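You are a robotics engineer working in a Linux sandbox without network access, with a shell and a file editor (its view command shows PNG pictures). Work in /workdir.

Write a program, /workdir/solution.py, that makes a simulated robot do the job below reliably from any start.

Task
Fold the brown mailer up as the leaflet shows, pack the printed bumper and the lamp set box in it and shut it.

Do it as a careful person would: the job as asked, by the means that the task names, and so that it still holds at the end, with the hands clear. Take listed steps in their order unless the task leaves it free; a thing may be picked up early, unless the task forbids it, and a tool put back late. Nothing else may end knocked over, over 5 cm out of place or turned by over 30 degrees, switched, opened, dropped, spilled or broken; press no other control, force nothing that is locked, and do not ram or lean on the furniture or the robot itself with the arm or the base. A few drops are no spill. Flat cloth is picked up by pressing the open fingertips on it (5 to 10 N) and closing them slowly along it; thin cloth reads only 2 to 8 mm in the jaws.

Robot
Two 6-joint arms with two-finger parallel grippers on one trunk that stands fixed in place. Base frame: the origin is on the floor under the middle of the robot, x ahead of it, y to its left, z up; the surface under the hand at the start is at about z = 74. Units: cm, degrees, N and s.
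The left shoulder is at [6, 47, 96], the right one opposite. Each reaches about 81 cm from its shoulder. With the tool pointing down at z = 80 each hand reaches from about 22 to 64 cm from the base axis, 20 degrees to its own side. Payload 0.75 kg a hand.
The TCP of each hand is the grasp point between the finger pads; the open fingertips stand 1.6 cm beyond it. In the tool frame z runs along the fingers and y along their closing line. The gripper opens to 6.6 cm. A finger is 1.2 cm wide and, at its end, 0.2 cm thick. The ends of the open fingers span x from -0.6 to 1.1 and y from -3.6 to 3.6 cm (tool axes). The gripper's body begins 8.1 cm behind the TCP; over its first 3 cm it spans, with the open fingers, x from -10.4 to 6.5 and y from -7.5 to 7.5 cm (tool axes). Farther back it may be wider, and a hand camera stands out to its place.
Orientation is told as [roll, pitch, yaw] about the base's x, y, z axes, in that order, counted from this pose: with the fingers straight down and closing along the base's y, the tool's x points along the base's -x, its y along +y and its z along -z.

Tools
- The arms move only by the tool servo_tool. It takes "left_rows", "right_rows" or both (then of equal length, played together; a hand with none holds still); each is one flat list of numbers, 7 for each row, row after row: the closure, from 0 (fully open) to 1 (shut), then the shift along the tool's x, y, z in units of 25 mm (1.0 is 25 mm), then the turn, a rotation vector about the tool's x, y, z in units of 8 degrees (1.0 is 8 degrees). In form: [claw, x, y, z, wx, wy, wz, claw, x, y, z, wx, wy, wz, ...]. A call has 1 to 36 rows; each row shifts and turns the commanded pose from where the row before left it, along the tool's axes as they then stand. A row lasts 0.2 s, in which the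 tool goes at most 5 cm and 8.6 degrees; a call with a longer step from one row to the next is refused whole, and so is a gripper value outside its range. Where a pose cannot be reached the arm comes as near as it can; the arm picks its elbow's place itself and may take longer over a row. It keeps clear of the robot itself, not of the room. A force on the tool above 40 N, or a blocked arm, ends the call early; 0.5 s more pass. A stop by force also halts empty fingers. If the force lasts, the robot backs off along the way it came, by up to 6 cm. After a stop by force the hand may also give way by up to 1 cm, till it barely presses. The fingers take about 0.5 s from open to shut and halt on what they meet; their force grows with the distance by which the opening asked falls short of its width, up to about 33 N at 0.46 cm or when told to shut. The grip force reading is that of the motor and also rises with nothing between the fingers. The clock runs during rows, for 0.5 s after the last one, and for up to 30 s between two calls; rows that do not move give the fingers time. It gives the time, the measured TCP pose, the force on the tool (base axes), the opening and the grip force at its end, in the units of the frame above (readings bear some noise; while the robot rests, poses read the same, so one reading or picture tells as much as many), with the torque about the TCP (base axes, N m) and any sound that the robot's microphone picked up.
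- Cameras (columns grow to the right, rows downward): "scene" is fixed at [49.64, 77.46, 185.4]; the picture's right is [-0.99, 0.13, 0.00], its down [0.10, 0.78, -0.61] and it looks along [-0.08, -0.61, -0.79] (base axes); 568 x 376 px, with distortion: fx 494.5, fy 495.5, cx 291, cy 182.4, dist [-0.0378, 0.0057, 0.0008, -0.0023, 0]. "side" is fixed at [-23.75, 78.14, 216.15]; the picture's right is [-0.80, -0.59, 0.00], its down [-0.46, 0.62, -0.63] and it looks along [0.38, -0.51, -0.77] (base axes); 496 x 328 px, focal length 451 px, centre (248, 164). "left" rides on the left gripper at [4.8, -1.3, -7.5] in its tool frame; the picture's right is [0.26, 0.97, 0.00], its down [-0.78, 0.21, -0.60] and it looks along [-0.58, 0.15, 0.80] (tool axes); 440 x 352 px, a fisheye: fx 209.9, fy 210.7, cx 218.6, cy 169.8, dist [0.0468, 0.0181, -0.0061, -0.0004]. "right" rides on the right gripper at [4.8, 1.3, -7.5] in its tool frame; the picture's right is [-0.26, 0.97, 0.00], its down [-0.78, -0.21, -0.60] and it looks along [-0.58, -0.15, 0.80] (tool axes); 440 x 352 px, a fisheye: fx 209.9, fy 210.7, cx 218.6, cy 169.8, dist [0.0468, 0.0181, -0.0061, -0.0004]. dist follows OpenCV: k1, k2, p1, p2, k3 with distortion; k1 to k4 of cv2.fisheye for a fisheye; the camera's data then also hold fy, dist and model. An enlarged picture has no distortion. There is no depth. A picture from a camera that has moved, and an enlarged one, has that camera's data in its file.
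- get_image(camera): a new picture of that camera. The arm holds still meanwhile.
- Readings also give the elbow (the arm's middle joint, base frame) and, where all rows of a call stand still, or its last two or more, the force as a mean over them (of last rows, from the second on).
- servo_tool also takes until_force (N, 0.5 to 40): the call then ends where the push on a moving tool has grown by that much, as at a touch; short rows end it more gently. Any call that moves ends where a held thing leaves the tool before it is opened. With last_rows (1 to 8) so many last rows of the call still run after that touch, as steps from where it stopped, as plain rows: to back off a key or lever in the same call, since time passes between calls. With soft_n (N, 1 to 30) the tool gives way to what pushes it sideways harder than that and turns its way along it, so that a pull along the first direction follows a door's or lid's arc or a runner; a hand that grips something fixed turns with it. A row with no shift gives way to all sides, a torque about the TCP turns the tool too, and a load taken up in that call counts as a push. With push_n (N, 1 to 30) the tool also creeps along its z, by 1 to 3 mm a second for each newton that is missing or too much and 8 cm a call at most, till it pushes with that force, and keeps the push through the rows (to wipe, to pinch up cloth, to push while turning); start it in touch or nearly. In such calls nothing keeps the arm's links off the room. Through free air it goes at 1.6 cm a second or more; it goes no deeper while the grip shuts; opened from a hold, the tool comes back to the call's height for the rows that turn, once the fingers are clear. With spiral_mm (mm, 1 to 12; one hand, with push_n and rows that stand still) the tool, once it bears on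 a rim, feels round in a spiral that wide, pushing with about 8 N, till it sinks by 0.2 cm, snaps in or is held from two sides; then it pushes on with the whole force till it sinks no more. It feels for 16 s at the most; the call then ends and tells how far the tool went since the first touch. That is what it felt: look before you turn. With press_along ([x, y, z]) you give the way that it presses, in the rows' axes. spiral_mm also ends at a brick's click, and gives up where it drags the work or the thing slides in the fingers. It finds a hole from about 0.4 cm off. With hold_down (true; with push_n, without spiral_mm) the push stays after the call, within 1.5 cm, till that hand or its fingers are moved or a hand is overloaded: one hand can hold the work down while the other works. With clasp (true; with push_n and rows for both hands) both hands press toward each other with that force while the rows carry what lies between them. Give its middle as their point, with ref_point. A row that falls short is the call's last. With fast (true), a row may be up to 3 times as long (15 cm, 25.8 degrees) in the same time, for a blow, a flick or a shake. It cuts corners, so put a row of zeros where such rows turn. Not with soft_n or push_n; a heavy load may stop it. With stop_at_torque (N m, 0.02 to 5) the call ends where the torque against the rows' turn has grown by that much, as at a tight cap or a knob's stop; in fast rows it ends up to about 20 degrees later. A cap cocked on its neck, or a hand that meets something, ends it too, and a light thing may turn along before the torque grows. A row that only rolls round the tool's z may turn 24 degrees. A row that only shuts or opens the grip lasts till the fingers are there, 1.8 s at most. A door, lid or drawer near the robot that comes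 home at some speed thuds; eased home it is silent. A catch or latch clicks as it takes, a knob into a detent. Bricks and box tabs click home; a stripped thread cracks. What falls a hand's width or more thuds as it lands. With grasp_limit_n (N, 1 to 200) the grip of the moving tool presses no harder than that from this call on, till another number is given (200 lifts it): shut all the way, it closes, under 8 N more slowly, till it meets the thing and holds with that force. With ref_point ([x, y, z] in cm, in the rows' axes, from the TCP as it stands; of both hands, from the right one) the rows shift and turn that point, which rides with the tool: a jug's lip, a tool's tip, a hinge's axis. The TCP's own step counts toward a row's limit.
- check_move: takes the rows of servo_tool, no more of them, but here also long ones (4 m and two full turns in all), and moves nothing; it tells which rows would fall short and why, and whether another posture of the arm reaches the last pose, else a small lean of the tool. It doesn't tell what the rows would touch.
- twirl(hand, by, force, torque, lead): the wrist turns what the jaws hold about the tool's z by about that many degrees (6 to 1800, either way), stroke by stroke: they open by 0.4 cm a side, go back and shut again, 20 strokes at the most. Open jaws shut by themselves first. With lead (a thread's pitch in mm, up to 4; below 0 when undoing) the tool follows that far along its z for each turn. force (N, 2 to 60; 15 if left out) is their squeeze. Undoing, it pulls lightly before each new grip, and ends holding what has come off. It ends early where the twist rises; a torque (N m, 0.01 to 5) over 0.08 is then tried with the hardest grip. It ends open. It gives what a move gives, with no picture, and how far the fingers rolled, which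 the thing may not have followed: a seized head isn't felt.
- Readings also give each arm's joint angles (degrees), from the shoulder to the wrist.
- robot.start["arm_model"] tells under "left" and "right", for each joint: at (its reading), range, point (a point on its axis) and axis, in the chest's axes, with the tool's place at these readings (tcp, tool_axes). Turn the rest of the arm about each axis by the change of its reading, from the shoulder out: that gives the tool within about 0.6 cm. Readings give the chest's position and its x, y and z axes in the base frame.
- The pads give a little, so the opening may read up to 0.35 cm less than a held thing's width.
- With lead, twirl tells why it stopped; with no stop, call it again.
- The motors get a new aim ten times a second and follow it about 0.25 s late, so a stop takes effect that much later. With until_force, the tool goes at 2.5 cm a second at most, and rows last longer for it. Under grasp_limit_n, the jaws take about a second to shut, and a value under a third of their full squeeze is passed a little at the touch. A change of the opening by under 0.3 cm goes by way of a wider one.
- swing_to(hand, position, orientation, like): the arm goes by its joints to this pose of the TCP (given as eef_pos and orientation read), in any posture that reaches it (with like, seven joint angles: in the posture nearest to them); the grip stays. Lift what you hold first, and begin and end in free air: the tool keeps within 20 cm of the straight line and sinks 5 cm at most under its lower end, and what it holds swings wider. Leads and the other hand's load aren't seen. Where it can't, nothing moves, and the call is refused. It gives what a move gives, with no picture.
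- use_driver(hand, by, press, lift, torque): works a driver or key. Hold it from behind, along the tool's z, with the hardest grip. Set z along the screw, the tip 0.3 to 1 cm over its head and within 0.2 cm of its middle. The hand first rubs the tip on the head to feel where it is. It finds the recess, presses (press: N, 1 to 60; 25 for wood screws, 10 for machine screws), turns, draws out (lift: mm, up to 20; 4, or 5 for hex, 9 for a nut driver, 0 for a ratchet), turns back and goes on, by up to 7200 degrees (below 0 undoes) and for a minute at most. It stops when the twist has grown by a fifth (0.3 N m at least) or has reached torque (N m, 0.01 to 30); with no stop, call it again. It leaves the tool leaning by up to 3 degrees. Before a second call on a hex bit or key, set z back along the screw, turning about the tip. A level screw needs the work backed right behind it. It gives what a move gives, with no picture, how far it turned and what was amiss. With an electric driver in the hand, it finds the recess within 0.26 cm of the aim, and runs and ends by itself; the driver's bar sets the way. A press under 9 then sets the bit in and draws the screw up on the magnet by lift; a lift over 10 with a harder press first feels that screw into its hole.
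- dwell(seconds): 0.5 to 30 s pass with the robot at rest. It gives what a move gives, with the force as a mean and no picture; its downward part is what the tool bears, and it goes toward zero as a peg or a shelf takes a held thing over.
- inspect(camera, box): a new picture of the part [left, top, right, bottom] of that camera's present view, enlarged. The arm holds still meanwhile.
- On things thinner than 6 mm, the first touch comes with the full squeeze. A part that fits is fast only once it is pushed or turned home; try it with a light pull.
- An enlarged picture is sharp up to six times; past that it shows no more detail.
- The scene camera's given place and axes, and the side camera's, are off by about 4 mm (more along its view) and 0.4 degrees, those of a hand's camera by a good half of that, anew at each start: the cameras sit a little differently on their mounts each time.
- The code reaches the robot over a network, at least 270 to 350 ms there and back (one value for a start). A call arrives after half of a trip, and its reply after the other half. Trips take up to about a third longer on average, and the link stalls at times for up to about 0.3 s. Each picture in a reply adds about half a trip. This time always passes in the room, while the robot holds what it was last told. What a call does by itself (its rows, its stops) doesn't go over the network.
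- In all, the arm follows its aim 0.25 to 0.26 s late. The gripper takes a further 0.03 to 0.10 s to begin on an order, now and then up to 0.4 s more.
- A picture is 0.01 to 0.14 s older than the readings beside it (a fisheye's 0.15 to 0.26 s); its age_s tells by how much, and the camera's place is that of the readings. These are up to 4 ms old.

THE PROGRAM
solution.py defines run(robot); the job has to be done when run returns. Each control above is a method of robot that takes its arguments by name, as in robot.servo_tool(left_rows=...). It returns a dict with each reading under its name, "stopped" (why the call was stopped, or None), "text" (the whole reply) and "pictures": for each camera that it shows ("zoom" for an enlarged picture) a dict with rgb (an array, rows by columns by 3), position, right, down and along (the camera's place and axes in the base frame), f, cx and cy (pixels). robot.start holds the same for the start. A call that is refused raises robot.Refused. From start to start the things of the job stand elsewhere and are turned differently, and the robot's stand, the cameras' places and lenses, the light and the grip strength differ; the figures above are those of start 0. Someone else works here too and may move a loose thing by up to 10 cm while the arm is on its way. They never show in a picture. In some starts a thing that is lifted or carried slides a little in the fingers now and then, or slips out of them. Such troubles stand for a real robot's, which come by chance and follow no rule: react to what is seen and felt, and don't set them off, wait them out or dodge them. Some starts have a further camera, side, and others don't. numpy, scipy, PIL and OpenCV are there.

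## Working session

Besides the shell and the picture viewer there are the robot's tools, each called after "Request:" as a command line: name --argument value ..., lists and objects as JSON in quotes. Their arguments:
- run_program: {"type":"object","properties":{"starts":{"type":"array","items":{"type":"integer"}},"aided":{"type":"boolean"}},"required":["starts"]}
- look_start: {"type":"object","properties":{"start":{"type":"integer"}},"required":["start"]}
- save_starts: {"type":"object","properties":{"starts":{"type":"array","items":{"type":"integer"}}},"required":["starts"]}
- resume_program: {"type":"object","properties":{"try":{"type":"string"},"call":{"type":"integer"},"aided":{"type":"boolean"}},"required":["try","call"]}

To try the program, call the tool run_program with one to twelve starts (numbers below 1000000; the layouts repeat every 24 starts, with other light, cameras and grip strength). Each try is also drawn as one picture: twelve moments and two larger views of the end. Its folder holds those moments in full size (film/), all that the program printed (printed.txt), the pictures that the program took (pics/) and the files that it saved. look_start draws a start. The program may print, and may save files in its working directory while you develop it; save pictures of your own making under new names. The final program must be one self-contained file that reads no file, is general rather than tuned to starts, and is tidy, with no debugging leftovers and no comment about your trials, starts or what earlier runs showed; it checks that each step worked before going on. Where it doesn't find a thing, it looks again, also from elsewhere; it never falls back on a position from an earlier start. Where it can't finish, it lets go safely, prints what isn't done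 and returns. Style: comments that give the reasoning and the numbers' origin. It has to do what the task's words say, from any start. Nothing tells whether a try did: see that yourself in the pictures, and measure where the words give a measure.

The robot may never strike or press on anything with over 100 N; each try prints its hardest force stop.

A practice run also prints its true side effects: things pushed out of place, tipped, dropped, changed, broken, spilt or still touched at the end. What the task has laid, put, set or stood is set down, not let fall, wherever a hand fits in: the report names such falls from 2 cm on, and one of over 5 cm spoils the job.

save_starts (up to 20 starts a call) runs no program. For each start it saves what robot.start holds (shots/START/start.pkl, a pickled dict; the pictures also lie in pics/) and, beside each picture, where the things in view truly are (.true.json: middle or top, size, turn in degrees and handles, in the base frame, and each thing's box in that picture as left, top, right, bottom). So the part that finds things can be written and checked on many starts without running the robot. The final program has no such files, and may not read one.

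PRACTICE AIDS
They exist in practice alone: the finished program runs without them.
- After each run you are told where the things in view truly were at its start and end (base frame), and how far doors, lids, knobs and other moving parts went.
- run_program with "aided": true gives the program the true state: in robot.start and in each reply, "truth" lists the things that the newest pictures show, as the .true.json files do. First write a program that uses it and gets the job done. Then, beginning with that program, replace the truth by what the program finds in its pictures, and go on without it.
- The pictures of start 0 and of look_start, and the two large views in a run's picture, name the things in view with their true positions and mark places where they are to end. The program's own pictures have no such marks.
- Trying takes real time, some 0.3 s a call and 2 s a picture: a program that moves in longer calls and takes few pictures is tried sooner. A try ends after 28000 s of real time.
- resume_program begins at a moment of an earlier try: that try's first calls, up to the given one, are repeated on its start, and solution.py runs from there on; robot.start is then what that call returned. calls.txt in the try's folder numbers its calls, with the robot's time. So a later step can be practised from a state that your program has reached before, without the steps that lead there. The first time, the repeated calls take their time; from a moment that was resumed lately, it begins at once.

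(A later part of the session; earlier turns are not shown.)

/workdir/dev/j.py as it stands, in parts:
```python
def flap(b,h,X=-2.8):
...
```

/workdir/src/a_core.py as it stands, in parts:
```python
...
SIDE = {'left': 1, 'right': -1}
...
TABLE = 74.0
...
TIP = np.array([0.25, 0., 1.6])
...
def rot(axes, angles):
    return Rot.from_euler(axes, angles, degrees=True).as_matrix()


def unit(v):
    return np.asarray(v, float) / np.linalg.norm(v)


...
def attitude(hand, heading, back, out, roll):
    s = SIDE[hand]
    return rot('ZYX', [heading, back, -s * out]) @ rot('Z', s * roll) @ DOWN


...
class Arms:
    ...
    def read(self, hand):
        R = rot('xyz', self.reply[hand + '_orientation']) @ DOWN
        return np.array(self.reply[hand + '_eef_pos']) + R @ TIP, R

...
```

```bash
cd /workdir
grep -n "" runs/050_start6/log.txt | sed -n '28,112p' | cut -d: -f2- | cut -c1-150
```

```text
31 touch |l 7.3,11.3,0.5 e-0.2,0.1,0.3 F2,-3,18 w6.59 |box 0.0,0.0 0
32 seek |l 7.7,9.9,0.4 e0.2,0.7,-0.0 F-14,16,12 w6.59 |box 0.0,0.1 0
33 seek |l 7.8,9.7,0.4 e0.3,0.9,-0.2 F-15,19,11 w6.59 |box 0.0,0.1 0
34 seek |l 7.9,9.7,0.4 e0.4,1.3,-0.3 F-17,22,11 w6.59 |box 0.0,0.1 0
   edge 12.938093088734949 z0 0.01
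35 lift |l 8.1,8.4,3.7 e0.6,1.3,-0.4 F-3,9,-1 w6.59 |box 0.2,0.1 -1 Lbe43
36 under |l 8.8,10.0,1.8 e1.3,2.6,-0.7 F1,16,10 w4.79 |box 0.4,0.1 -3 Lbe19
   STOP 37 stopped in row 1 (right hand): the force on the tool passed its limit at 40 N (the readings are from after the stop); the commanded pose is
   TEXT 37 stops so far: 1, the hardest at 40 N
37 up |l 8.8,10.0,1.6 e0.0,0.0,0.0 F10,-7,-2 w3.76 |box 0.4,-0.5 -3 Lbe16
38 pinch |l 7.4,8.7,2.3 e-0.0,0.1,0.1 F-17,12,3 w0.01 |box 0.3,-1.6 -3
   TEXT 39 taken
41 unhold |r 3.8,-5.2,6.6 e-0.2,-0.2,-0.4 F-2,-2,-8 w0.03 |box 0.3,-1.6 -3
43 held |r 4.3,-4.2,0.7 e0.3,0.8,0.4 F-9,-10,21 w0.03 |box 0.7,-1.0 -3
44 touch |l 7.5,11.3,0.5 e0.0,0.1,0.3 F-1,1,12 w6.58 |box 0.0,0.0 0
45 seek |l 7.4,9.4,0.5 e-0.1,0.2,-0.0 F-13,12,4 w6.56 |box 0.0,0.0 0
46 seek |l 7.5,9.2,0.5 e0.0,0.4,-0.0 F-14,14,6 w6.62 |box 0.0,0.0 0 !! HH 2.1 rail/rail@0/1
47 seek |l 7.7,9.1,0.5 e0.2,0.7,-0.1 F-15,18,6 w6.62 |box 0.1,0.0 -1 Lbe18 !! HH 1.7 rail/rail@0/1
   edge 12.397726048915908 z0 0.04
48 lift |l 7.5,6.7,4.1 e0.0,0.3,0.0 F-8,8,-2 w6.58 |box 0.2,0.1 -1 Lbe67 !! HH 0.6 rail/rail@7/8
49 under |l 7.5,7.1,2.5 e0.0,0.3,0.0 F1,-2,4 w4.51 |box 0.2,0.1 -1 Lbe71 !! HH 0.3 rail/rail@0/2
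50 up |l 7.5,7.3,2.4 e0.0,0.2,-0.0 F-18,14,3 w3.02 |box 0.2,0.1 -1 Lbe78 !! HH 1.3 rail/rail@0/2
51 pinch |l 7.7,8.2,2.5 e0.2,0.1,0.2 F22,-16,0 w0.24 |box 0.3,0.1 -2 Lbe84
52 unhold |r 4.3,-5.0,5.4 e0.3,0.0,-1.6 F13,16,-6 w0.03 |box 0.4,-0.1 -1
54 held |r 0.0,-17.1,0.6 e0.0,0.4,0.3 F-12,-11,19 w0.04 |box 0.6,0.2 0
55 first |l 4.9,9.4,3.0 e0.4,0.9,-0.1 F3,3,9 w0.19 |box 0.3,0.0 -1 t1 B50 Lbe75 Lfe3 !! lcam~Lfe 0.2@12/14
56 loose |l 6.1,8.1,3.3 e0.1,0.2,0.1 F-10,10,4 w1.23 |box 0.2,0.1 0 B21 Lbe86 !! lcam~Lfe 0.1@0/8
57 again |l 6.6,8.8,3.8 e0.5,0.3,0.7 F4,-1,-2 w0.20 |box 0.5,0.0 -1 t2 B18 Lbe73 Ro2
58 over |l 6.7,11.2,2.8 e1.4,1.2,0.4 F-5,12,7 w0.20 |box 0.6,0.0 -1 t3 B88 Lbe-2 Rbe-0
59 over |l 5.1,10.2,3.1 e0.6,1.1,0.1 F15,-0,-7 w0.21 |box -0.4,0.2 2 Lbe-59 Rbe-3 Ro-0 !! lbig~Lw 0.5@8/15; lrail~Lw 0.2@12/15; lwrist~Lw 0.3@12/15
60 held |box -0.5,0.2 2 B139 Rbe-6
61 back |l 6.0,11.5,2.1 e0.7,1.5,-0.4 F14,9,-11 w0.18 |box 0.3,0.1 0 t1 B83 Lbe3 Rbe-1
62 free |l 5.2,15.5,6.8 e-0.1,-0.2,0.3 F10,-4,-10 w2.52 |box -0.0,0.1 1 Lbe-4
63 unhold |r -0.1,-17.4,8.2 e-0.1,0.1,-0.8 F-1,0,-8 w0.03 |box 0.0,0.0 1
   STATE B83 F82 Lbe-4 Lfe3 Rbe-1 Rfe-1 Rw1 (array([37.8,  1.9, 74.2]), -1.0, 0)
65  |r -5.7,-4.8,8.9 e-0.2,-0.3,-0.1 F-6,-11,4 w4.42 |box 0.0,0.0 1 B79
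66 astride |r -5.8,-4.6,3.0 e-0.3,-0.1,-0.2 F2,3,6 w4.42 |box 0.0,0.0 1
67 grab |r -5.3,-4.6,3.1 e-0.1,-0.1,-0.1 F-9,-11,4 w0.18 |box -0.4,0.1 1 B77 F87
68 held |r -5.0,-4.1,3.0 e0.2,0.4,-0.2 F-10,-15,19 w0.18 |box -0.1,0.6 1
71 break |l -5.9,11.4,3.6 e0.0,0.1,-0.2 F-8,5,8 w4.40 |box 0.1,0.1 0 Lfe32
72 sweep |l -4.4,8.7,3.5 e0.0,0.2,-0.3 F-8,6,8 w4.76 |box 0.2,0.1 0 Lfe105
73 sweep |l -4.4,6.6,3.5 e0.3,0.3,-0.2 F5,0,5 w1.45 |box 0.2,0.1 0 Lfe168
74 clamp |l -4.4,6.5,3.4 e0.6,0.3,-0.2 F11,-2,0 w0.64 |box 0.1,0.2 0 F90 Lfe172
76 free |l -3.7,15.9,7.3 e-0.0,-0.1,0.2 F7,-4,-10 w3.00 |box 0.1,0.3 1 F88 Lfe100
   STATE B76 F88 Lbe-5 Lfe100 Rbe-1 Rfe-1 Rw1 (array([37.8,  2.8, 74.2]), 0.0, 0)
79 break |l 6.2,11.4,3.4 e0.3,0.1,-0.4 F12,-1,-11 w4.36 |box 0.1,0.3 1 B86 Lbe52
80 sweep |l 4.8,8.6,3.5 e0.3,0.1,-0.3 F10,-1,-9 w4.66 |box 0.2,0.3 1 Lbe105
81 sweep |l 5.2,6.6,3.2 e0.5,0.3,-0.5 F-8,8,8 w1.26 |box 0.2,0.3 0 B94 Lbe162 !! lbig~Lw 0.4@3/4
82 clamp |l 5.4,6.5,3.2 e0.5,0.3,-0.4 F-9,6,8 w0.55 |box 0.2,0.3 1 Lbe172 !! lbig~Lw 0.4@0/3
84 free |l 3.9,16.0,6.9 e0.2,0.0,-0.2 F10,-4,-10 w2.96 |box 0.2,0.4 1 B80 Lbe100 !! lbig~Lw 0.5@0/10
   STATE B80 F88 Lbe100 Lfe100 Rbe-1 Rfe-1 Rw1 (array([37.9,  2.9, 74.2]), 0.0, 0)
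87 ungrab |r -6.6,-18.2,11.2 e-0.6,-0.2,-1.8 F9,11,-5 w3.99 |box 0.3,0.5 1
88  |l -5.1,4.4,8.5 e0.4,-0.1,-0.5 F-8,9,4 w4.49 |box 0.3,0.5 1 F82
89 astride |l -5.4,4.6,2.6 e0.1,0.1,-0.6 F2,-2,5 w4.49 |box 0.3,0.5 1
90 grab |l -4.7,4.7,2.7 e0.5,0.2,-0.5 F-9,9,4 w0.20 |box 0.1,0.5 -2 B76 F89 Lfe92
91 held |l -4.4,4.3,2.6 e0.8,-0.2,-0.6 F-10,12,19 w0.20 |box 0.4,0.1 -1
94 break |r -5.9,-11.4,3.6 e0.0,-0.1,-0.2 F-10,-7,8 w4.36 |box 0.1,-0.1 0 Rfe21
95 sweep |r -4.6,-8.6,3.5 e-0.1,-0.1,-0.3 F-6,-10,8 w4.64 |box 0.2,-0.1 0 Rfe111
96 sweep |r -4.2,-6.4,3.5 e0.5,-0.1,-0.1 F-4,-9,8 w1.50 |box 0.1,-0.3 -1 Rfe172
97 clamp |r -4.1,-6.4,3.5 e0.9,-0.2,-0.1 F10,2,0 w0.57 |box -0.1,-0.4 -2
99 free |r -3.7,-15.9,7.2 e-0.0,0.1,0.1 F9,6,-11 w3.06 |box -0.1,-0.5 -2 Rfe101
   STATE B75 F90 Lbe100 Lfe92 Rbe-1 Rfe101 Rw1 (array([38. ,  2.1, 74.2]), -4.0, 0)
102 break |r 6.0,-11.5,3.7 e0.1,-0.2,-0.1 F13,4,-12 w4.33 |box -0.1,-0.5 -2 t1 B93 Rbe50
103 sweep |r 4.5,-8.5,3.8 e0.1,-0.0,-0.0 F-7,-7,7 w4.68 |box 0.0,-0.5 -2 B88 Rbe103
104 sweep |r 5.5,-6.9,3.6 e0.8,-0.7,-0.0 F-6,-12,7 w1.40 |box 0.0,-0.5 -2 B93 Rbe157 !! rrail~Rw 0.8@3/4; rbig~Rw 0.4@3/4
105 clamp |r 5.7,-6.8,3.6 e0.7,-0.6,0.0 F-7,-11,10 w0.55 |box -0.1,-0.5 -2 Rbe172 !! rbig~Rw 0.5@0/3
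107 free |r 3.5,-16.0,7.1 e-0.2,0.0,-0.0 F10,5,-12 w2.97 |box 0.0,-0.5 -2 B80 Rbe100 !! rbig~Rw 0.5@0/10
   STATE B80 F90 Lbe100 Lfe92 Rbe100 Rfe101 Rw1 (array([38.1,  2.1, 74.2]), -4.0, 0)
MARK 108
110 touch |r -2.8,-18.8,0.6 e0.0,0.0,0.4 F1,2,22 w6.60 |box 0.0,-0.5 -2
111 seek |r -2.5,-18.2,0.5 e0.3,-1.3,-0.1 F-13,-27,15 w6.60 |box 0.1,-0.5 -2
112 seek |r -2.3,-18.1,0.7 e0.5,-1.7,-0.2 F-7,-26,1 w6.60 |box 0.1,-0.4 -1
   edge 21.409313979105427 z0 0.1
113 lift |r -2.3,-15.8,5.3 e0.5,-0.6,0.4 F-0,-8,-4 w6.60 |box 0.2,-0.4 -1 Ri42 Rt13
114 pinch |r -2.1,-15.1,5.8 e0.7,1.1,2.4 F7,11,14 w0.01 |box 0.2,-0.4 -1 Ri100 Rt-1
115 raise |r -2.9,-15.2,6.5 e-0.1,-0.2,-0.0 F-9,-12,1 w0.01 |box 0.2,-0.4 -1 Ri53 Rt1
116 raise |r -2.8,-12.6,8.7 e0.0,-0.2,-0.1 F-9,-14,2 w0.01 |box 0.2,-0.4 -1
117 raise |r -2.8,-9.1,9.5 e-0.0,-0.2,-0.1 F-10,-18,-0 w0.01 |box 0.2,-0.5 -1
   TEXT 118 3.91 times; it has an f, cx and cy of its own
119 open |r -1.1,-6.4,9.5 e-0.1,-0.3,-0.4 F12,18,-4 w2.97 |box 0.2,-0.5 -1
120 roll |r -0.9,-4.6,8.6 e0.1,-0.0,-0.2 F-11,-15,1 w2.97 |box 0.2,-0.5 -1
121 roll |r -1.4,-4.0,5.8 e-0.4,-0.2,-0.4 F0,-1,5 w2.97 |box 0.2,-0.5 -1 !! HH 2.0 cam/rail@3/4
122 swap |r -1.0,-9.0,6.6 e-0.0,-0.2,-0.4 F11,16,-5 w6.60 |box 0.2,-0.5 -1
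123 roll |r -1.0,-8.4,5.4 e-0.0,-0.1,-0.2 F-10,-15,2 w6.01 |box 0.2,-0.5 -1
124 roll |r -0.9,-8.1,4.2 e0.1,0.0,-0.1 F-10,-15,4 w4.90 |box 0.2,-0.5 -1
```

```bash
cd /workdir && cat dev/opt.py; sed -n 1,30p runs/050_start6/log.txt | cut -c1-140; grep -n "IK\|STOP" runs/050_start37/log.txt runs/050_start22/log.txt | cut -c1-260
```

```text
import numpy as np
exec(open('/workdir/src/a_core.py').read()); exec(open('/workdir/dev/devlib.py').read())
def ear_pose(e,th,ph,sg,flip,r=2.3,rho=2.1):
    c,s=polar(1,th); rr=np.array([e*c,0,s]); n=np.array([-e*s,0,c]); Y=np.array([0,1.,0])
    c,s=polar(1,ph); u=c*Y+s*n; m=-s*Y+c*n
    c,s=polar(1,sg); z=-(c*u+s*rr); y=m if flip else -m
    return np.array([5.15*e,8.5,.15])+r*rr+rho*u, np.c_[np.cross(y,z),y,z]
def score(tipl,R,cx,cy=0,A=None,gap=0,a=0):
    Z=rot('Z',a); tip=Z@tipl+[cx,cy,TABLE]; Rw=Z@R; q,d=ik('left',tip,Rw); H=hand_pts('left',tip,Rw,gap)
    body=np.vstack([v for k,v in H.items() if k!='fing']); tb=body[:,2].min()-TABLE
    pl=np.maximum(body[:,0]-17.5,body[:,2]-84).min()
    pc=9
    if A is not None:
        pp=np.vstack(list(panel_pts(A).values()))@Z.T+[cx,cy,TABLE]; pc=min(9,cKDTree(body).query(pp,distance_upper_bound=5)[0].min())
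    m=dict(d=(60-d)/1.5,J6=(q[4]-5)/6,J6h=(126-q[4])/5,J5=(175-abs(q[3]))/6,J7=(175-abs(q[5]))/6,J2=(70-q[1])/3,J4=(168-q[2])/4,tb=tb,pl=pl,pc=pc)
    return m,q
   TEXT 1 left joints allow a turn about the tool's z of: [200.0, -140.0]
   TEXT 1 right joints allow a turn about the tool's z of: [120.0, -220.0]
1 dpress |l -0.1,11.6,0.4 e-0.1,0.1,0.6 F-10,8,20 w0.00 |r -0.0,-11.7,0.5 e-0.0,-0.2,0.7 F-6,-10,19 w0.03 |box 0.0,0.0 0
2 dragged |l 0.6,11.6,0.5 e0.6,0.1,0.7 F12,-6,-1 w0.00 |r 0.4,-11.3,0.5 e0.4,0.2,0.7 F11,11,-1 w0.03 |box 1.1,0.3 -3
3 dragged |l 0.8,11.6,0.5 e0.8,0.1,0.7 F11,-7,2 w0.00 |r 0.4,-11.2,0.5 e0.4,0.3,0.7 F13,9,-1 w0.03 |box 1.3,0.3 -4
7 held |r -3.8,-4.5,0.6 e0.2,0.5,0.3 F-3,-8,20 w0.03 |box 0.3,0.5 0
8 touch |l -7.5,11.3,0.5 e-0.0,0.1,0.4 F-2,1,20 w6.61 |box 0.0,0.0 0
9 seek |l -7.4,9.5,0.5 e0.1,0.4,-0.0 F-8,15,9 w6.61 |box 0.0,0.0 0
10 seek |l -7.4,9.5,0.5 e0.1,0.7,-0.1 F-10,19,11 w6.61 |box 0.0,0.0 0
   edge 12.790810297675453 z0 0.06
11 lift |l -7.5,7.4,4.6 e0.0,0.4,0.5 F-3,6,0 w6.61 |box 0.0,0.0 0 Lfe58
12 under |l -7.5,7.3,2.4 e-0.0,0.1,-0.1 F2,-1,6 w4.50 |box 0.0,0.0 0 Lfe67
13 up |l -7.4,7.6,2.4 e0.1,0.2,-0.0 F8,-11,-8 w3.05 |box 0.0,0.0 0 Lfe75
14 pinch |l -7.4,8.5,2.3 e0.1,-0.0,0.1 F7,-14,-4 w0.19 |box -0.0,0.1 0 Lfe83
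15 unhold |r -4.1,-5.1,5.8 e-0.1,-0.1,-1.2 F-0,-2,-8 w0.03 |box -0.0,0.1 0
17 held |r 0.5,-17.3,0.5 e0.5,0.2,0.2 F-11,-13,21 w0.03 |box 0.2,0.4 0
18 first |l -4.3,8.2,3.1 e0.1,-0.2,-0.0 F-16,11,5 w0.19 |box -0.0,0.1 0 F62 Lfe87
19 loose |l -6.3,8.1,2.7 e-0.2,0.3,-0.4 F-6,9,2 w1.21 |box -0.0,0.2 1 F28 Lfe80
20 again |l -6.0,8.4,3.2 e0.1,0.0,0.1 F7,-13,-8 w0.19 |box -0.0,0.2 0 t3 F24 Lfe83
21 over |l -4.8,10.4,2.9 e0.3,0.0,0.5 F10,-3,-8 w0.20 |box -0.0,0.3 1 t4 F89 Lfe2 Rbe2 Ro3
22 over |l -4.2,9.8,2.6 e0.0,-0.1,-0.0 F-10,6,5 w0.21 |box 0.2,0.3 0 t2 F140 Lfe-38 Rfe-6
23 held |box 0.3,0.3 0 t2
24 back |l -4.9,10.4,2.2 e-0.0,0.1,-0.3 F-9,7,6 w0.21 |box -0.3,0.4 2 F86 Lfe16 Rfe-1 Ri4 Ro-6 Rt3
25 free |l -4.5,14.7,8.0 e-0.1,-0.2,0.2 F10,-6,-8 w2.54 |box -0.3,0.4 2 F82 Lfe6 Ri1 Ro0 Rt-0
26 unhold |r 0.0,-17.3,8.2 e0.0,0.2,-0.8 F-1,-1,-9 w0.03 |box -0.4,0.3 2
   STATE F82 Lfe6 Rbe1 Rfe-1 Rw1 (array([36.2,  2.3, 74.2]), 1.0, 0)
30 held |r 4.2,-4.6,0.6 e0.2,0.4,0.3 F-10,-14,21 w0.03 |box -0.1,0.7 2
31 touch |l 7.3,11.3,0.5 e-0.2,0.1,0.3 F2,-3,18 w6.59 |box 0.0,0.0 0
32 seek |l 7.7,9.9,0.4 e0.2,0.7,-0.0 F-14,16,12 w6.59 |box 0.0,0.1 0
33 seek |l 7.8,9.7,0.4 e0.3,0.9,-0.2 F-15,19,11 w6.59 |box 0.0,0.1 0
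runs/050_start37/log.txt:38:   STOP 41 None ["left hand out of reach, approached as far as the arm can: row 10 (row 10: the arm can't take that pose from this posture; short by 0.3 cm and 4.0 degrees)"]
runs/050_start37/log.txt:40:41 first |l 5.7,9.7,2.9 e0.0,0.0,0.0 F11,-7,-8 w0.20 |box 0.1,0.1 1 t2 B45 Lbe69 Ro2 !! IK l d54.0 [37, 31, 65, -143, 6, 12] [49, 51, 120, 16, 69, 170]; lcam~Lfe 0.1@12/14
runs/050_start37/log.txt:41:   STOP 42 None ["left hand out of reach, approached as far as the arm can: row 1 (row 1: the arm can't take that pose from this posture; short by 1.1 cm and 5.0 degrees)"]
runs/050_start37/log.txt:42:42 loose |l 5.7,9.8,3.3 e0.0,0.0,0.0 F10,-8,-9 w0.20 |box 0.1,0.1 1 t3 !! IK l d44.4 [39, 31, 97, -109, 6, 12] [45, 35, 114, 16, 28, 135]
runs/050_start37/log.txt:43:   STOP 43 None ["left hand out of reach, approached as far as the arm can: row 1 (row 1: the arm can't take that pose from this posture; short by 0.6 cm and 6.0 degrees)"]
runs/050_start37/log.txt:73:   STOP 78 None ["right hand out of reach, approached as far as the arm can: row 34 (row 34: the arm would meet the robot's body; short by 0.5 cm and 3.0 degrees)"]
runs/050_start37/log.txt:75:78  |r -8.5,-17.2,6.3 e0.0,0.0,0.0 F3,4,6 w0.00 |box 0.0,-0.1 0 Ro-0 !! IK r d38.3 [47, 7, 113, 6, 20, -171] [52, 29, 146, 147, 61, 150]; rrail~plat -1.4@17/18
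runs/050_start37/log.txt:76:   STOP 79 None ["right hand out of reach, approached as far as the arm can: row 1 (row 1: the arm would meet the robot's body; short by 1.9 cm and 1.0 degrees)"]
runs/050_start37/log.txt:77:79  |r -8.6,-17.2,6.1 e0.0,0.0,0.0 F1,-1,8 w0.00 |box 0.0,-0.1 0 !! IK r d29.0 [49, 29, 134, 147, 55, -170] [53, 37, 143, 151, 57, -169]; rrail~plat -1.3@0/4
runs/050_start37/log.txt:78:   STOP 80 None ["right hand out of reach, approached as far as the arm can: row 1 (row 1: the arm would meet the robot's body; short by 1.2 cm and 0.0 degrees)"]
runs/050_start37/log.txt:79:80 break |r -8.6,-17.2,6.0 e0.0,0.0,0.0 F2,-0,7 w0.19 |box 0.1,-0.1 0 !! IK r d30.3 [48, 28, 131, 145, 55, -169] [51, 37, 144, 149, 56, -167]; rrail~plat -1.1@0/10
runs/050_start37/log.txt:80:   STOP 81 None ["right hand out of reach, approached as far as the arm can: row 1 (row 1: the arm would meet the robot's body; short by 1.2 cm and 1.0 degrees)"]
runs/050_start37/log.txt:81:81 sweep |r -8.6,-17.2,6.0 e0.0,0.0,0.0 F1,2,3 w4.49 |box 0.1,-0.1 0 !! IK r d33.3 [48, 28, 125, 143, 51, -169] [48, 38, 144, 145, 55, -163]; rrail~plat -1.1@0/12
runs/050_start37/log.txt:82:   STOP 82 None ["right hand out of reach, approached as far as the arm can: row 1 (row 1: the arm would meet the robot's body; short by 1.1 cm and 1.0 degrees)"]
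runs/050_start37/log.txt:83:82 sweep |r -8.6,-17.2,6.0 e0.0,0.0,0.0 F1,1,4 w4.49 |box 0.1,-0.1 0 !! IK r d35.1 [48, 28, 120, 142, 48, -169] [50, 40, 144, 145, 55, -162]; rrail~plat -1.1@0/14
runs/050_start37/log.txt:84:   STOP 83 None ["right hand out of reach, approached as far as the arm can: row 1 (row 1: the arm would meet the robot's body; short by 1.1 cm and 1.0 degrees)"]
runs/050_start37/log.txt:85:83 clamp |r -8.8,-17.3,6.0 e0.0,0.0,0.0 F-3,1,5 w1.38 |box 0.1,-0.1 0 !! IK r d35.1 [48, 27, 121, 145, 48, -169] [51, 40, 144, 146, 55, -162]; rrail~plat -1.0@0/17
runs/050_start37/log.txt:86:   STOP 85 None ["right hand out of reach, approached as far as the arm can: row 1 (row 1: the arm would meet the robot's body; short by 1.7 cm and 1.0 degrees)"]
runs/050_start37/log.txt:87:85 free |r -8.7,-17.2,6.0 e0.0,0.0,0.0 F-1,-3,4 w0.19 |box 0.1,-0.1 0 !! IK r d35.1 [39, 28, 120, 134, 48, -168] [50, 40, 143, 145, 56, -162]; rrail~plat -1.0@0/17
runs/050_start37/log.txt:89:   STOP 86 None ["right hand out of reach, approached as far as the arm can: row 1 (row 1: the arm would meet the robot's body; short by 3.5 cm and 1.0 degrees)"]
runs/050_start37/log.txt:90:86  |r -8.6,-17.3,6.0 e0.0,0.0,0.0 F-2,-3,5 w2.39 |box 0.1,-0.2 0 !! IK r d34.0 [23, 28, 123, 117, 53, -169] [41, 35, 142, 138, 55, -164]
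runs/050_start37/log.txt:91:   STOP 87 None ["right hand out of reach, approached as far as the arm can: row 1 (row 1: the arm would meet the robot's body; short by 2.0 cm and 1.0 degrees)"]
runs/050_start37/log.txt:92:87  |r -8.7,-17.3,6.0 e0.0,0.0,0.0 F-4,-4,4 w0.00 |box 0.1,-0.2 0 !! IK r d38.0 [30, 28, 114, 123, 49, -169] [45, 42, 143, 142, 55, -163]; rrail~plat -0.2@0/10
runs/050_start37/log.txt:93:   STOP 88 None ["right hand out of reach, approached as far as the arm can: row 1 (row 1: the arm would meet the robot's body; short by 1.4 cm and 1.0 degrees)"]
runs/050_start37/log.txt:94:88 break |r -8.7,-17.3,6.0 e0.0,0.0,0.0 F-4,-3,4 w0.00 |box 0.1,-0.2 0 !! IK r d37.2 [32, 27, 116, 126, 50, -169] [46, 41, 144, 143, 55, -165]; rrail~plat -0.8@0/21
runs/050_start37/log.txt:95:   STOP 89 None ["right hand out of reach, approached as far as the arm can: row 1 (row 1: the arm would meet the robot's body; short by 1.3 cm and 1.0 degrees)"]
runs/050_start37/log.txt:96:89 sweep |r -8.7,-17.2,5.9 e0.0,0.0,0.0 F-4,-2,5 w4.49 |box 0.1,-0.2 0 !! IK r d37.2 [35, 28, 116, 130, 48, -169] [46, 41, 144, 143, 55, -167]; rrail~plat -0.8@0/20
runs/050_start37/log.txt:97:   STOP 90 None ["right hand out of reach, approached as far as the arm can: row 1 (row 1: the arm would meet the robot's body; short by 1.2 cm and 1.0 degrees)"]
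runs/050_start37/log.txt:98:90 sweep |r -8.6,-17.2,6.0 e0.0,0.0,0.0 F-1,1,4 w4.57 |box 0.1,-0.2 0 !! IK r d39.1 [40, 28, 111, 133, 45, -169] [46, 43, 144, 144, 55, -165]; rrail~plat -0.8@0/19
runs/050_start37/log.txt:99:   STOP 91 None ["right hand out of reach, approached as far as the arm can: row 1 (row 1: the arm would meet the robot's body; short by 1.0 cm and 1.0 degrees)"]
runs/050_start37/log.txt:100:91 clamp |r -8.6,-17.2,5.9 e0.0,0.0,0.0 F2,1,5 w1.36 |box 0.2,-0.1 0 !! IK r d39.3 [40, 27, 110, 132, 45, -169] [47, 43, 144, 144, 55, -164]; rrail~plat -0.9@0/25; rrail~Rw 0.9@24/25
runs/050_start37/log.txt:101:   STOP 93 None ["right hand out of reach, approached as far as the arm can: row 1 (row 1: the arm would meet the robot's body; short by 1.8 cm and 1.0 degrees)"]
runs/050_start37/log.txt:102:93 free |r -8.7,-17.3,5.9 e0.0,0.0,0.0 F-1,-2,2 w0.14 |box 0.2,-0.1 0 !! IK r d39.1 [30, 28, 111, 127, 45, -169] [46, 43, 143, 144, 54, -165]; rrail~plat -0.5@0/20
runs/050_start37/log.txt:107:   STOP 98 stopped in row 1 (right hand): the force on the tool passed its limit at 40 N (the readings are from after the stop); the commanded pose is now the measured one []
runs/050_start37/log.txt:119:   STOP 106 stopped in row 3 (right hand): the force on the tool passed its limit at 40 N (the readings are from after the stop); the commanded pose is now the measured one []
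runs/050_start22/log.txt:11:   STOP 11 stopped in row 2 (left hand): the force on the tool passed its limit at 45 N (the readings are from after the stop); the commanded pose is now the measured one []
runs/050_start22/log.txt:53:   STOP 54 None ["left hand out of reach, approached as far as the arm can: row 22 (row 22: the arm would meet the robot's body; short by 0.4 cm and 2.0 degrees)"]
runs/050_start22/log.txt:55:54  |l -8.2,17.3,6.4 e0.0,0.0,0.0 F3,-5,6 w0.00 |box 0.0,0.1 0 !! IK l d36.0 [34, 3, 118, 8, 27, -173] [44, 29, 150, 130, 64, 48]; lrail~plat -0.9@11/12
runs/050_start22/log.txt:56:   STOP 55 None ["left hand out of reach, approached as far as the arm can: row 1 (row 1: the arm would meet the robot's body; short by 2.0 cm and 1.0 degrees)"]
runs/050_start22/log.txt:57:55  |l -8.2,17.3,6.3 e0.0,0.0,0.0 F3,-4,7 w0.00 |box 0.1,0.1 0 !! IK l d26.3 [36, 28, 140, 131, 61, -172] [43, 36, 147, 139, 62, -171]; lrail~plat -0.4@0/4
runs/050_start22/log.txt:58:   STOP 56 None ["left hand out of reach, approached as far as the arm can: row 1 (row 1: the arm would meet the robot's body; short by 1.1 cm and 1.0 degrees)"]
runs/050_start22/log.txt:59:56 break |l -8.3,17.4,6.2 e0.0,0.0,0.0 F-2,-1,9 w0.16 |box 0.1,0.1 0 !! IK l d28.0 [34, 28, 136, 130, 60, -171] [41, 36, 148, 136, 61, -168]; lrail~plat -0.3@0/10
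runs/050_start22/log.txt:60:   STOP 57 None ["left hand out of reach, approached as far as the arm can: row 1 (row 1: the arm would meet the robot's body; short by 1.3 cm and 1.0 degrees)"]
runs/050_start22/log.txt:61:57 sweep |l -8.3,17.4,6.2 e0.0,0.0,0.0 F0,-0,4 w4.50 |box 0.1,0.2 0 !! IK l d30.9 [34, 28, 130, 129, 56, -171] [40, 37, 148, 132, 60, -164]; lrail~plat -0.1@0/12
runs/050_start22/log.txt:62:   STOP 58 None ["left hand out of reach, approached as far as the arm can: row 1 (row 1: the arm would meet the robot's body; short by 1.2 cm and 1.0 degrees)"]
runs/050_start22/log.txt:63:58 sweep |l -8.3,17.4,6.2 e0.0,0.0,0.0 F0,-0,2 w4.50 |box 0.1,0.2 0 !! IK l d32.5 [34, 27, 127, 129, 54, -171] [43, 38, 148, 134, 60, -162]; lrail~plat -0.1@0/14
runs/050_start22/log.txt:64:   STOP 59 None ["left hand out of reach, approached as far as the arm can: row 1 (row 1: the arm would meet the robot's body; short by 1.2 cm and 1.0 degrees)"]
runs/050_start22/log.txt:65:59 clamp |l -8.3,17.4,6.2 e0.0,0.0,0.0 F1,0,3 w1.31 |box 0.1,0.2 0 !! IK l d32.4 [34, 27, 127, 129, 54, -171] [44, 38, 148, 134, 60, -163]; lrail~plat -0.3@0/17
runs/050_start22/log.txt:66:   STOP 61 None ["left hand out of reach, approached as far as the arm can: row 1 (row 1: the arm would meet the robot's body; short by 1.7 cm and 1.0 degrees)"]
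runs/050_start22/log.txt:67:61 free |l -8.4,17.4,6.1 e0.0,0.0,0.0 F1,-1,2 w0.26 |box 0.1,0.2 0 !! IK l d32.5 [27, 27, 127, 119, 54, -171] [43, 38, 147, 134, 60, -162]; lrail~plat -0.1@0/17
runs/050_start22/log.txt:69:62  |l 8.5,17.2,5.3 e-0.2,0.2,-0.7 F-8,4,7 w0.00 |box 0.1,0.2 0 !! IK l d34.5 [15, 28, 122, 105, 57, -170] [28, 35, 145, 122, 59, -161]
runs/050_start22/log.txt:84:   STOP 81 stopped in row 4 (right hand): the force on the tool passed its limit at 40 N (the readings are from after the stop); the commanded pose is now the measured one []
runs/050_start22/log.txt:111:   STOP 106 stopped in row 3 (right hand): the force on the tool passed its limit at 40 N (the readings are from after the stop); the commanded pose is now the measured one []
```

```bash
cd /workdir && cat > /tmp/v.py <<'E'
import pickle,numpy as np,cv2
T=[]
for s,ii in((6,(0,11)),(31,(20,33)),(22,(1,16))):
    D=pickle.load(open(f'/workdir/runs/051_start{s}/calib.pkl','rb'))
    T.append(np.vstack([D[i][3]['pictures'][D[i][0]]['rgb'][:,:,::-1] for i in ii]))
cv2.imwrite('/tmp/a.png',cv2.resize(np.hstack(T),None,fx=1.15,fy=1.15,interpolation=cv2.INTER_CUBIC))
E
python3 /tmp/v.py
```

```text
(no output)
```

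View /tmp/a.png

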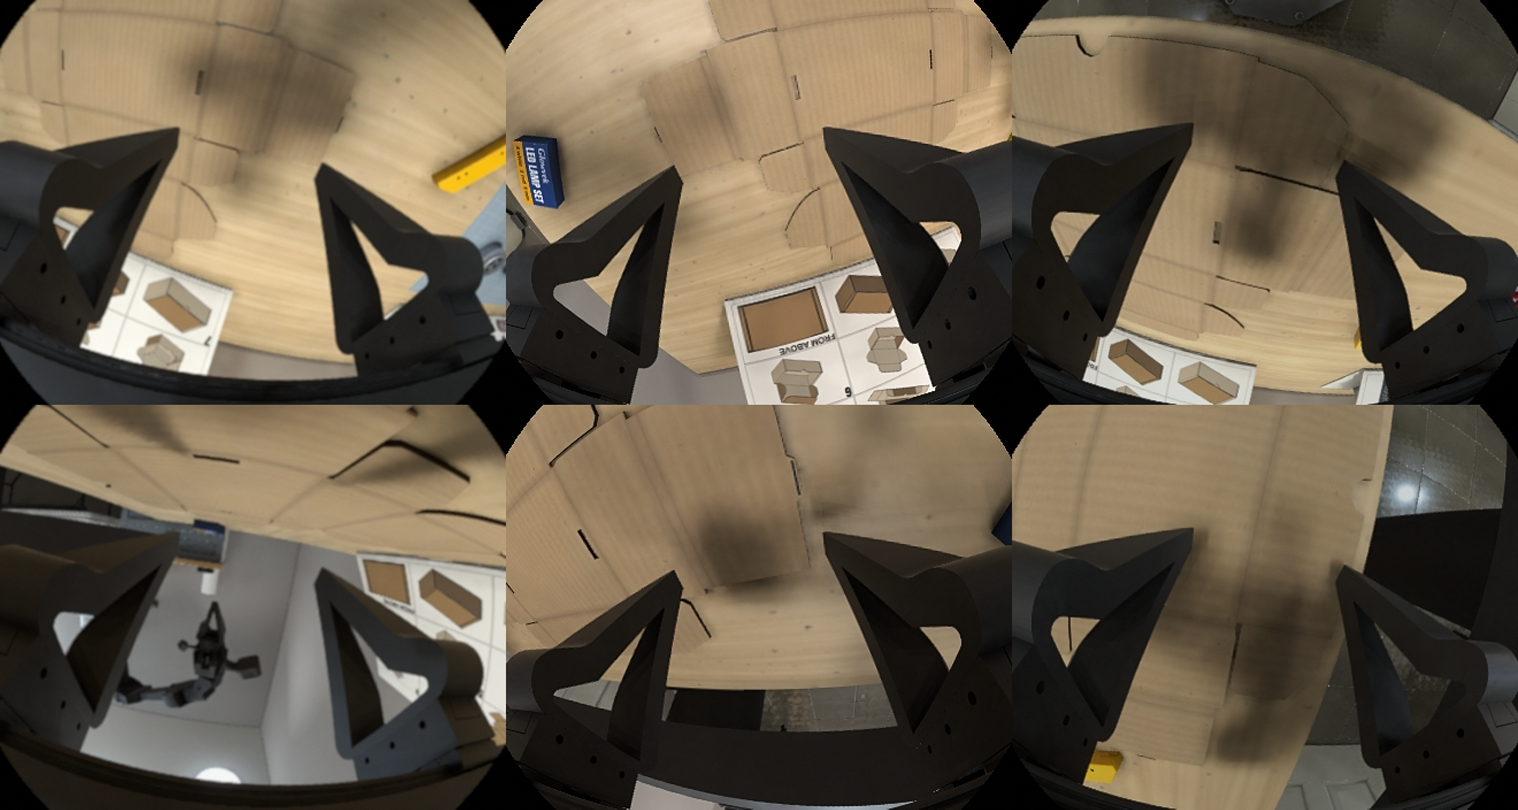

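```bash
cd /workdir && cat > src/b_see.py <<'E'


# Half of the die line, traced from the flat mailer: X toward the lid, Y to the left, cm from the middle of the base.
EDGES = {
    'front': [[(-10.9, 1.1), (-10.9, 8.5)]],
    'front ear': [[(-10.62, 8.7), (-10.62, 10.75), (-9.07, 13.15), (-5.87, 13.15)]],
    'back ear': [[(5.87, 13.15), (9.07, 13.15), (10.62, 10.75), (10.62, 8.7)]],
    'flap': [[(-5.25, 13.4), (-5.25, 14.7)], [(-4.84, 15.0), (-4.54, 20.85), (-1.0, 20.85)],
             [(1.0, 20.85), (4.54, 20.85), (4.84, 15.0)], [(5.25, 14.7), (5.25, 13.4)]],
    'lid': [[(11.8, 9.4), (12.77, 10.6), (14.16, 11.7), (15.44, 12.52), (18.46, 12.52), (20.1, 7.8)],
            [(21.0, 7.15), (23.66, 7.15), (25.3, 6.5), (25.96, 4.85), (25.96, 0.)]],
}
CREASES = {
    'base': [[(-5.15, 0.), (-5.15, 8.5)], [(5.15, 0.), (5.15, 8.5)], [(-5.0, 8.82), (-1.4, 8.82)], [(1.4, 8.82), (5.0, 8.82)]],
    'front ear': [[(-10.5, 8.5), (-5.6, 8.5)], [(-5.35, 8.9), (-5.35, 12.8)]],
    'back ear': [[(10.5, 8.5), (5.6, 8.5)], [(5.35, 8.9), (5.35, 12.8)]],
    'flap': [[(-4.8, 14.97), (4.8, 14.97)]],
    'lid': [[(10.93, 0.), (10.93, 7.7)], [(20.9, 0.), (20.9, 7.1)], [(11.4, 7.7), (20.0, 7.7)]],
    'slot': [[(-1.0, 8.13), (1.0, 8.13)]],
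}


def pieces(parts=None, length=1.6):
    """The die line cut into short pieces: rows of middle (3), half length vector (3), outward normal (3), is-a-crease."""
    rows = []
    for crease, table in enumerate((EDGES, CREASES)):
        for part, lines in table.items():
            for s in (1, -1):
                if parts is not None and part not in parts and (part, s) not in parts:
                    continue
                for line in lines:
                    for a, b in zip(np.array(line[:-1]), np.array(line[1:])):
                        n = max(1, round(np.linalg.norm(b - a) / length))
                        half, normal = (b - a) / n / 2, unit([a[1] - b[1], b[0] - a[0]])
                        for i in range(n):
                            middle = a + half * (2 * i + 1)
                            rows.append([middle[0], s * middle[1], 0.3, half[0], s * half[1], 0, normal[0], s * normal[1], 0, crease])
    return np.array(rows)


class View:
    """One picture with its camera; points are in the base frame."""

    def __init__(self, picture):
        self.cam, self.rgb = picture, picture['rgb'].astype(np.float32) + 2
        self.place = np.array(picture['position'], float)
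        self.axes = np.c_[picture['right'], picture['down'], picture['along']]
        self.light = np.log(self.rgb.mean(2))
        smooth = cv2.GaussianBlur(self.rgb, (0, 0), 1)
        warm = np.log(smooth[..., 0] / smooth[..., 2])
        # Card and wood are warm in colour, the robot, floor and leaflet are neutral; thin dark cuts survive the opening.
        bright = self.light > np.percentile(self.light, 60)
        other = (warm < 0.45 * np.percentile(warm[bright], 70)) | (self.light < np.percentile(self.light, 90) - 1.7)
        other = cv2.morphologyEx(other.astype(np.uint8), cv2.MORPH_OPEN, np.ones((7, 7), np.uint8))
        self.clear = 1 - cv2.dilate(other, np.ones((7, 7), np.uint8)).astype(np.float32)

    def project(self, points):
        c, d = self.cam, (points - self.place) @ self.axes
        r = np.hypot(d[..., 0], d[..., 1]) + 1e-9
        k = c.get('dist')
        if c.get('model') == 'fisheye':
            t = np.minimum(np.arctan2(r, d[..., 2]), 1.5)
            x, y = np.moveaxis(d[..., :2], -1, 0) * t * (1 + k[0] * t**2 + k[1] * t**4 + k[2] * t**6 + k[3] * t**8) / r
        else:
            x, y = np.moveaxis(d[..., :2], -1, 0) / np.maximum(d[..., 2], 0.5 * r)
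            if k is not None:
                q = x * x + y * y
                g = 1 + k[0] * q + k[1] * q * q
                x, y = x * g + 2 * k[2] * x * y + k[3] * (q + 2 * x * x), y * g + k[2] * (q + 2 * y * y) + 2 * k[3] * x * y
        return np.stack([c['cx'] + c['f'] * x, c['cy'] + c.get('fy', c['f']) * y], -1)

    def sample(self, image, pixels):
        flat = pixels.reshape(len(pixels), -1, 2).astype(np.float32)
        return cv2.remap(image, flat, None, cv2.INTER_LINEAR).reshape(pixels.shape[:-1] + image.shape[2:])

    def shift(self, change, pivot):
        """Turns the camera about the pivot and shifts it."""
        R = Rot.from_rotvec(change[3:]).as_matrix()
        self.place, self.axes = pivot + R @ (self.place - pivot) + change[:3], R @ self.axes

    def evidence(self, lines, reach):
        """For each piece: how much the picture looks like it at each pixel step across it, and that step's pose derivative."""
        middle, half, normal, crease = lines[:, :3], lines[:, 3:6], lines[:, 6:9], lines[:, 9] > 0
        facing = ((self.place - middle) * normal).sum(1) > 0
        middle = middle - np.outer(facing & ~crease, [0, 0, 0.3])
        at = self.project(middle)
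        along = (self.project(middle + half) - self.project(middle - half)) / 2
        across = along[:, ::-1] * [1, -1] / (np.linalg.norm(along, axis=1)[:, None] + 1e-9)
        scale = ((self.project(middle + 0.1 * normal) - at) * across).sum(1) * 10
        across, scale = across * np.sign(scale)[:, None], abs(scale)
        steps = np.arange(-reach - 8, reach + 9.)
        grid = at[:, None, None] + steps[:, None, None] * across[:, None, None] + np.linspace(-0.9, 0.9, 7)[:, None] * along[:, None, None]
        profile, clear = self.sample(self.light, grid).mean(2), self.sample(self.clear, grid).min(2) > 0.99
        index = np.arange(8, len(steps) - 8)
        width = np.where(crease, np.clip(np.round(0.5 * scale), 2, 8), np.clip(np.round(0.1 * scale), 1, 3)).astype(int)[:, None]
        row = np.arange(len(lines))[:, None]
        inner, here, outer = profile[row, index - width], profile[row, index], profile[row, index + width]
        strength = np.where(crease[:, None], ((inner + outer) / 2 - here - 0.25 * abs(inner - outer)) / 0.05, (outer - inner) / 0.12)
        valid = clear[row, index - width] & clear[row, index + width] & (scale[:, None] > 1.5)
        return np.tanh(strength) * valid, valid, middle, at, across

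    def register(self, lines, pivot, spread, seed=0):
        """Moves the camera till the lines lie on their images; returns the move and the mean evidence of the pieces in sight."""
        rng, spread = np.random.default_rng(seed), np.asarray(spread, float)
        total, cov = np.zeros(6), np.diag(spread**2)
        for blur, reach, tries in ((4., 45, 4000), (2.5, 25, 1200), (1.2, 12, 600), (0.6, 8, 400)):
            strength, valid, middle, at, across = self.evidence(lines, reach)
            moves = [np.eye(3)[i] + 0 * middle for i in range(3)] + [np.cross(np.eye(3)[i], middle - pivot) for i in range(3)]
            slope = np.stack([((self.project(middle - 0.002 * m) - at) * across).sum(1) / 0.002 for m in moves], 1)
            gain = cv2.GaussianBlur(np.maximum(strength, -0.2).astype(np.float32), (0, 1), blur) * max(1, blur / 1.5)
            gain[:, [0, -1]] = 0
            mean, row = np.zeros(6), np.arange(len(lines))
            for _ in range(6):
                # Cross-entropy search: the best few per cent of the drawn moves give the next draw.
                trial = rng.multivariate_normal(mean, cov, tries)
                place = np.clip(np.round(trial @ slope.T).astype(int) + reach, 0, 2 * reach)
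                score = gain[row, place].sum(1) - 0.25 * (((total + trial) / spread)**2).sum(1)
                best = trial[np.argsort(-score)[:max(25, tries // 60)]]
                mean, cov = best.mean(0), np.cov(best.T) * 1.3 + 1e-12 * np.eye(6)
            self.shift(mean, pivot)
            pivot, total = pivot + mean[:3], total + mean
            seen = valid[:, reach]
            cov = np.linalg.inv(slope[seen].T @ slope[seen] / (max(1, seen.sum()) * (0.6 * blur)**2) + np.diag(4 / spread**2))
        strength, valid = self.evidence(lines, 1)[:2]
        return total, strength.max(1).sum() / max(1, valid[:, 1].sum()), int(valid[:, 1].sum())


def placed(lines, origin, heading):
    R = rot('Z', heading)
    return np.c_[lines[:, :3] @ R.T + origin, lines[:, 3:6] @ R.T, lines[:, 6:9] @ R.T, lines[:, 9]]
E
cat > dev/cal.py <<'E'
import pickle,sys,time
exec(open('/workdir/src/a_core.py').read()); exec(open('/workdir/src/b_see.py').read())
def draw(v,L):
    im=v.cam['rgb'][:,:,::-1].copy()
    for p,c in zip(v.project(L[:,:3]),L[:,9]): cv2.circle(im,(int(p[0]*4+.5),int(p[1]*4+.5)),5,(255,0,0) if c else (0,0,255),-1,cv2.LINE_AA,2)
    return im
if __name__=='__main__':
    out={}; ims=[]
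    for s in (6,31,22):
        D=pickle.load(open(f'/workdir/runs/051_start{s}/calib.pkl','rb'))
        for h,i,p,r in D:
            tr=r['truth']; t=[t for t in tr if t['name']=='brown mailer'][0]
            o=np.r_[t['centre'][:2],TABLE]; a=t['yaw']+90
            L=placed(pieces(),o,a); v=View(r['pictures'][h]); t0=time.time()
            sg=SIDE[h]; Rt=attitude(h,a,*p[3:6]); pv=v.place-Rt@np.array([4.8,-1.3*sg,-7.5])+Rt@TIP
            x,q,n=v.register(L,pv,[.8,.8,.6,.05,.05,.05])
            out[s,h,i]=(x,q,n,pv,Rt,p,o,a)
            print(s,h[0],i,np.round(p[:6]).astype(int).tolist(),x[:3].round(2),np.degrees(x[3:]).round(1),round(q,2),n) if len(sys.argv)<2 or int(sys.argv[1])==s else 0
            if len(sys.argv)>1 and s==int(sys.argv[1]) and h=='left': ims.append(draw(v,L))
    print(time.time()-t0); pickle.dump(out,open('/tmp/fit.pkl','wb'))
    if ims: cv2.imwrite('/tmp/a.png',np.vstack([np.hstack([m[:250,20:420] for m in ims[i:i+4]]) for i in range(0,20,4)]))
E
python3 dev/cal.py 31
```

```text
31 l 0 [0, 14, 12, 0, 10, 0] [-0.13 -0.07  0.08] [-3.   0.8  2.1] 0.69 115
31 l 1 [-8, 10, 2, 0, 8, 0] [ 0.29 -0.06  0.23] [-2.5  1.2  2.8] 0.74 83
31 l 2 [8, 10, 2, 0, 8, 0] [ 0.14 -0.02  0.25] [-3.2  0.9  2.1] 0.64 67
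31 l 3 [5, 11, 4, 7, 55, -99] [1.25 0.43 1.01] [-2.8  0.1  3.7] 0.79 106
31 l 4 [4, 10, 5, -1, 28, -158] [0.32 0.3  0.83] [-2.5  1.3  3.1] 0.65 120
31 l 5 [8, 10, 4, 0, 8, 0] [-0.03 -0.09  0.42] [-2.5  1.1  2.6] 0.7 77
31 l 6 [-6, 9, 3, -18, 5, 6] [0.2  0.51 0.04] [-1.7  1.5  3. ] 0.79 79
31 l 7 [-5, 11, 4, 0, 42, 90] [1.13 0.49 0.4 ] [-3.1  0.1  3.2] 0.68 63
31 l 8 [-4, 10, 5, 20, 31, 138] [ 0.46 -0.23  0.39] [-3.4  2.6  3.5] 0.79 51
31 l 9 [0, 14, 8, 0, 20, -90] [ 0.08 -0.11  0.52] [-2.8  1.1  3. ] 0.68 139
31 l 10 [-3, 9, 5, 5, 65, -90] [1.6  0.61 0.83] [-1.9 -0.2  4.4] 0.75 91
31 l 11 [3, 9, 5, -5, 65, -90] [1.45 0.72 0.85] [-2.5 -0.1  4. ] 0.83 94
31 l 12 [0, 14, 8, 0, 20, -90] [ 0.07 -0.26  0.44] [-2.9  1.   3.1] 0.72 139
31 l 13 [-3, 18, 2, 0, 8, -180] [ 0.21 -0.33  0.2 ] [-2.2  2.8  2.5] 0.7 49
31 l 14 [-1, 6, 7, 0, 8, -180] [-0.03  0.12  0.62] [-2.   2.5  1.7] 0.65 81
31 l 15 [0, 10, 10, 0, 10, 0] [0.08 0.04 0.48] [-2.3  1.6  1.9] 0.64 115
31 l 16 [-5, 4, 3, 0, 25, 90] [0.55 0.25 0.55] [-2.5  1.1  2.3] 0.65 50
31 l 17 [0, 0, 3, 0, 0, 90] [0.01 0.21 0.59] [-2.5  3.1  2. ] 0.65 67
31 l 18 [0, 4, 10, -20, 0, 0] [-0.16  0.52 -0.07] [-1.8  1.8  1.7] 0.66 114
31 l 19 [0, 4, 10, 20, 0, 0] [ 0.16 -0.02  0.79] [-2.8  2.5  1. ] 0.72 126
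31 r 0 [0, 14, 12, 0, 10, 0] [-0.09  0.12 -0.17] [ 1.9  1.4 -0.3] 0.76 112
31 r 1 [-8, 10, 2, 0, 8, 0] [ 0.57 -0.29 -0.15] [ 0.8  1.7 -1.1] 0.77 81
31 r 2 [8, 10, 2, 0, 8, 0] [0.03 0.1  0.26] [ 1.7  2.  -1. ] 0.64 65
31 r 3 [5, 11, 4, 7, 55, -99] [ 1.08 -0.29  1.04] [ 3.4 -0.2 -1.7] 0.83 106
31 r 4 [4, 10, 5, -1, 28, -158] [ 0.39 -0.69  0.43] [ 2.   1.6 -0.7] 0.71 131
31 r 5 [8, 10, 4, 0, 8, 0] [0.01 0.13 0.27] [ 1.6  1.9 -0.7] 0.7 80
31 r 6 [-6, 9, 3, -18, 5, 6] [ 0.77 -0.96 -0.44] [-0.1  1.3 -1.4] 0.71 90
31 r 7 [-5, 11, 4, 0, 42, 90] [ 1.63 -0.33  0.5 ] [ 3.2 -0.1 -1.7] 0.72 68
31 r 8 [-4, 10, 5, 20, 31, 138] [ 0.92 -0.32  0.39] [ 3.1  2.1 -1.5] 0.69 51
31 r 9 [0, 14, 8, 0, 20, -90] [-0.07 -0.14  0.14] [ 2.1  1.8 -0.7] 0.72 139
31 r 10 [-3, 9, 5, 5, 65, -90] [ 1.67 -0.56  0.98] [ 2.5 -0.8 -2.7] 0.78 85
31 r 11 [3, 9, 5, -5, 65, -90] [ 1.53 -0.58  0.96] [ 2.9 -0.7 -2.3] 0.81 92
31 r 12 [0, 14, 8, 0, 20, -90] [-0.12 -0.06  0.11] [ 2.2  1.5 -1. ] 0.74 139
31 r 13 [-3, 18, 2, 0, 8, -180] [ 0.33 -0.76  0.01] [ 1.5  2.1 -1.2] 0.6 57
31 r 14 [-1, 6, 7, 0, 8, -180] [ 0.13 -0.93  0.51] [-0.1  2.   0.1] 0.65 98
31 r 15 [0, 10, 10, 0, 10, 0] [ 0.05 -0.03 -0.03] [ 1.7  1.7 -0.2] 0.72 117
31 r 16 [-5, 4, 3, 0, 25, 90] [ 0.97 -0.62  0.25] [ 1.1  1.5 -0.3] 0.64 52
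31 r 17 [0, 0, 3, 0, 0, 90] [ 0.46 -0.77  0.19] [ 1.3  3.5 -0.5] 0.73 62
31 r 18 [0, 4, 10, -20, 0, 0] [ 0.14 -0.7  -0.58] [-0.   2.2 -0.5] 0.7 103
31 r 19 [0, 4, 10, 20, 0, 0] [0.15 0.01 0.56] [1.8 3.4 1.1] 0.73 130
0.13150739669799805
```

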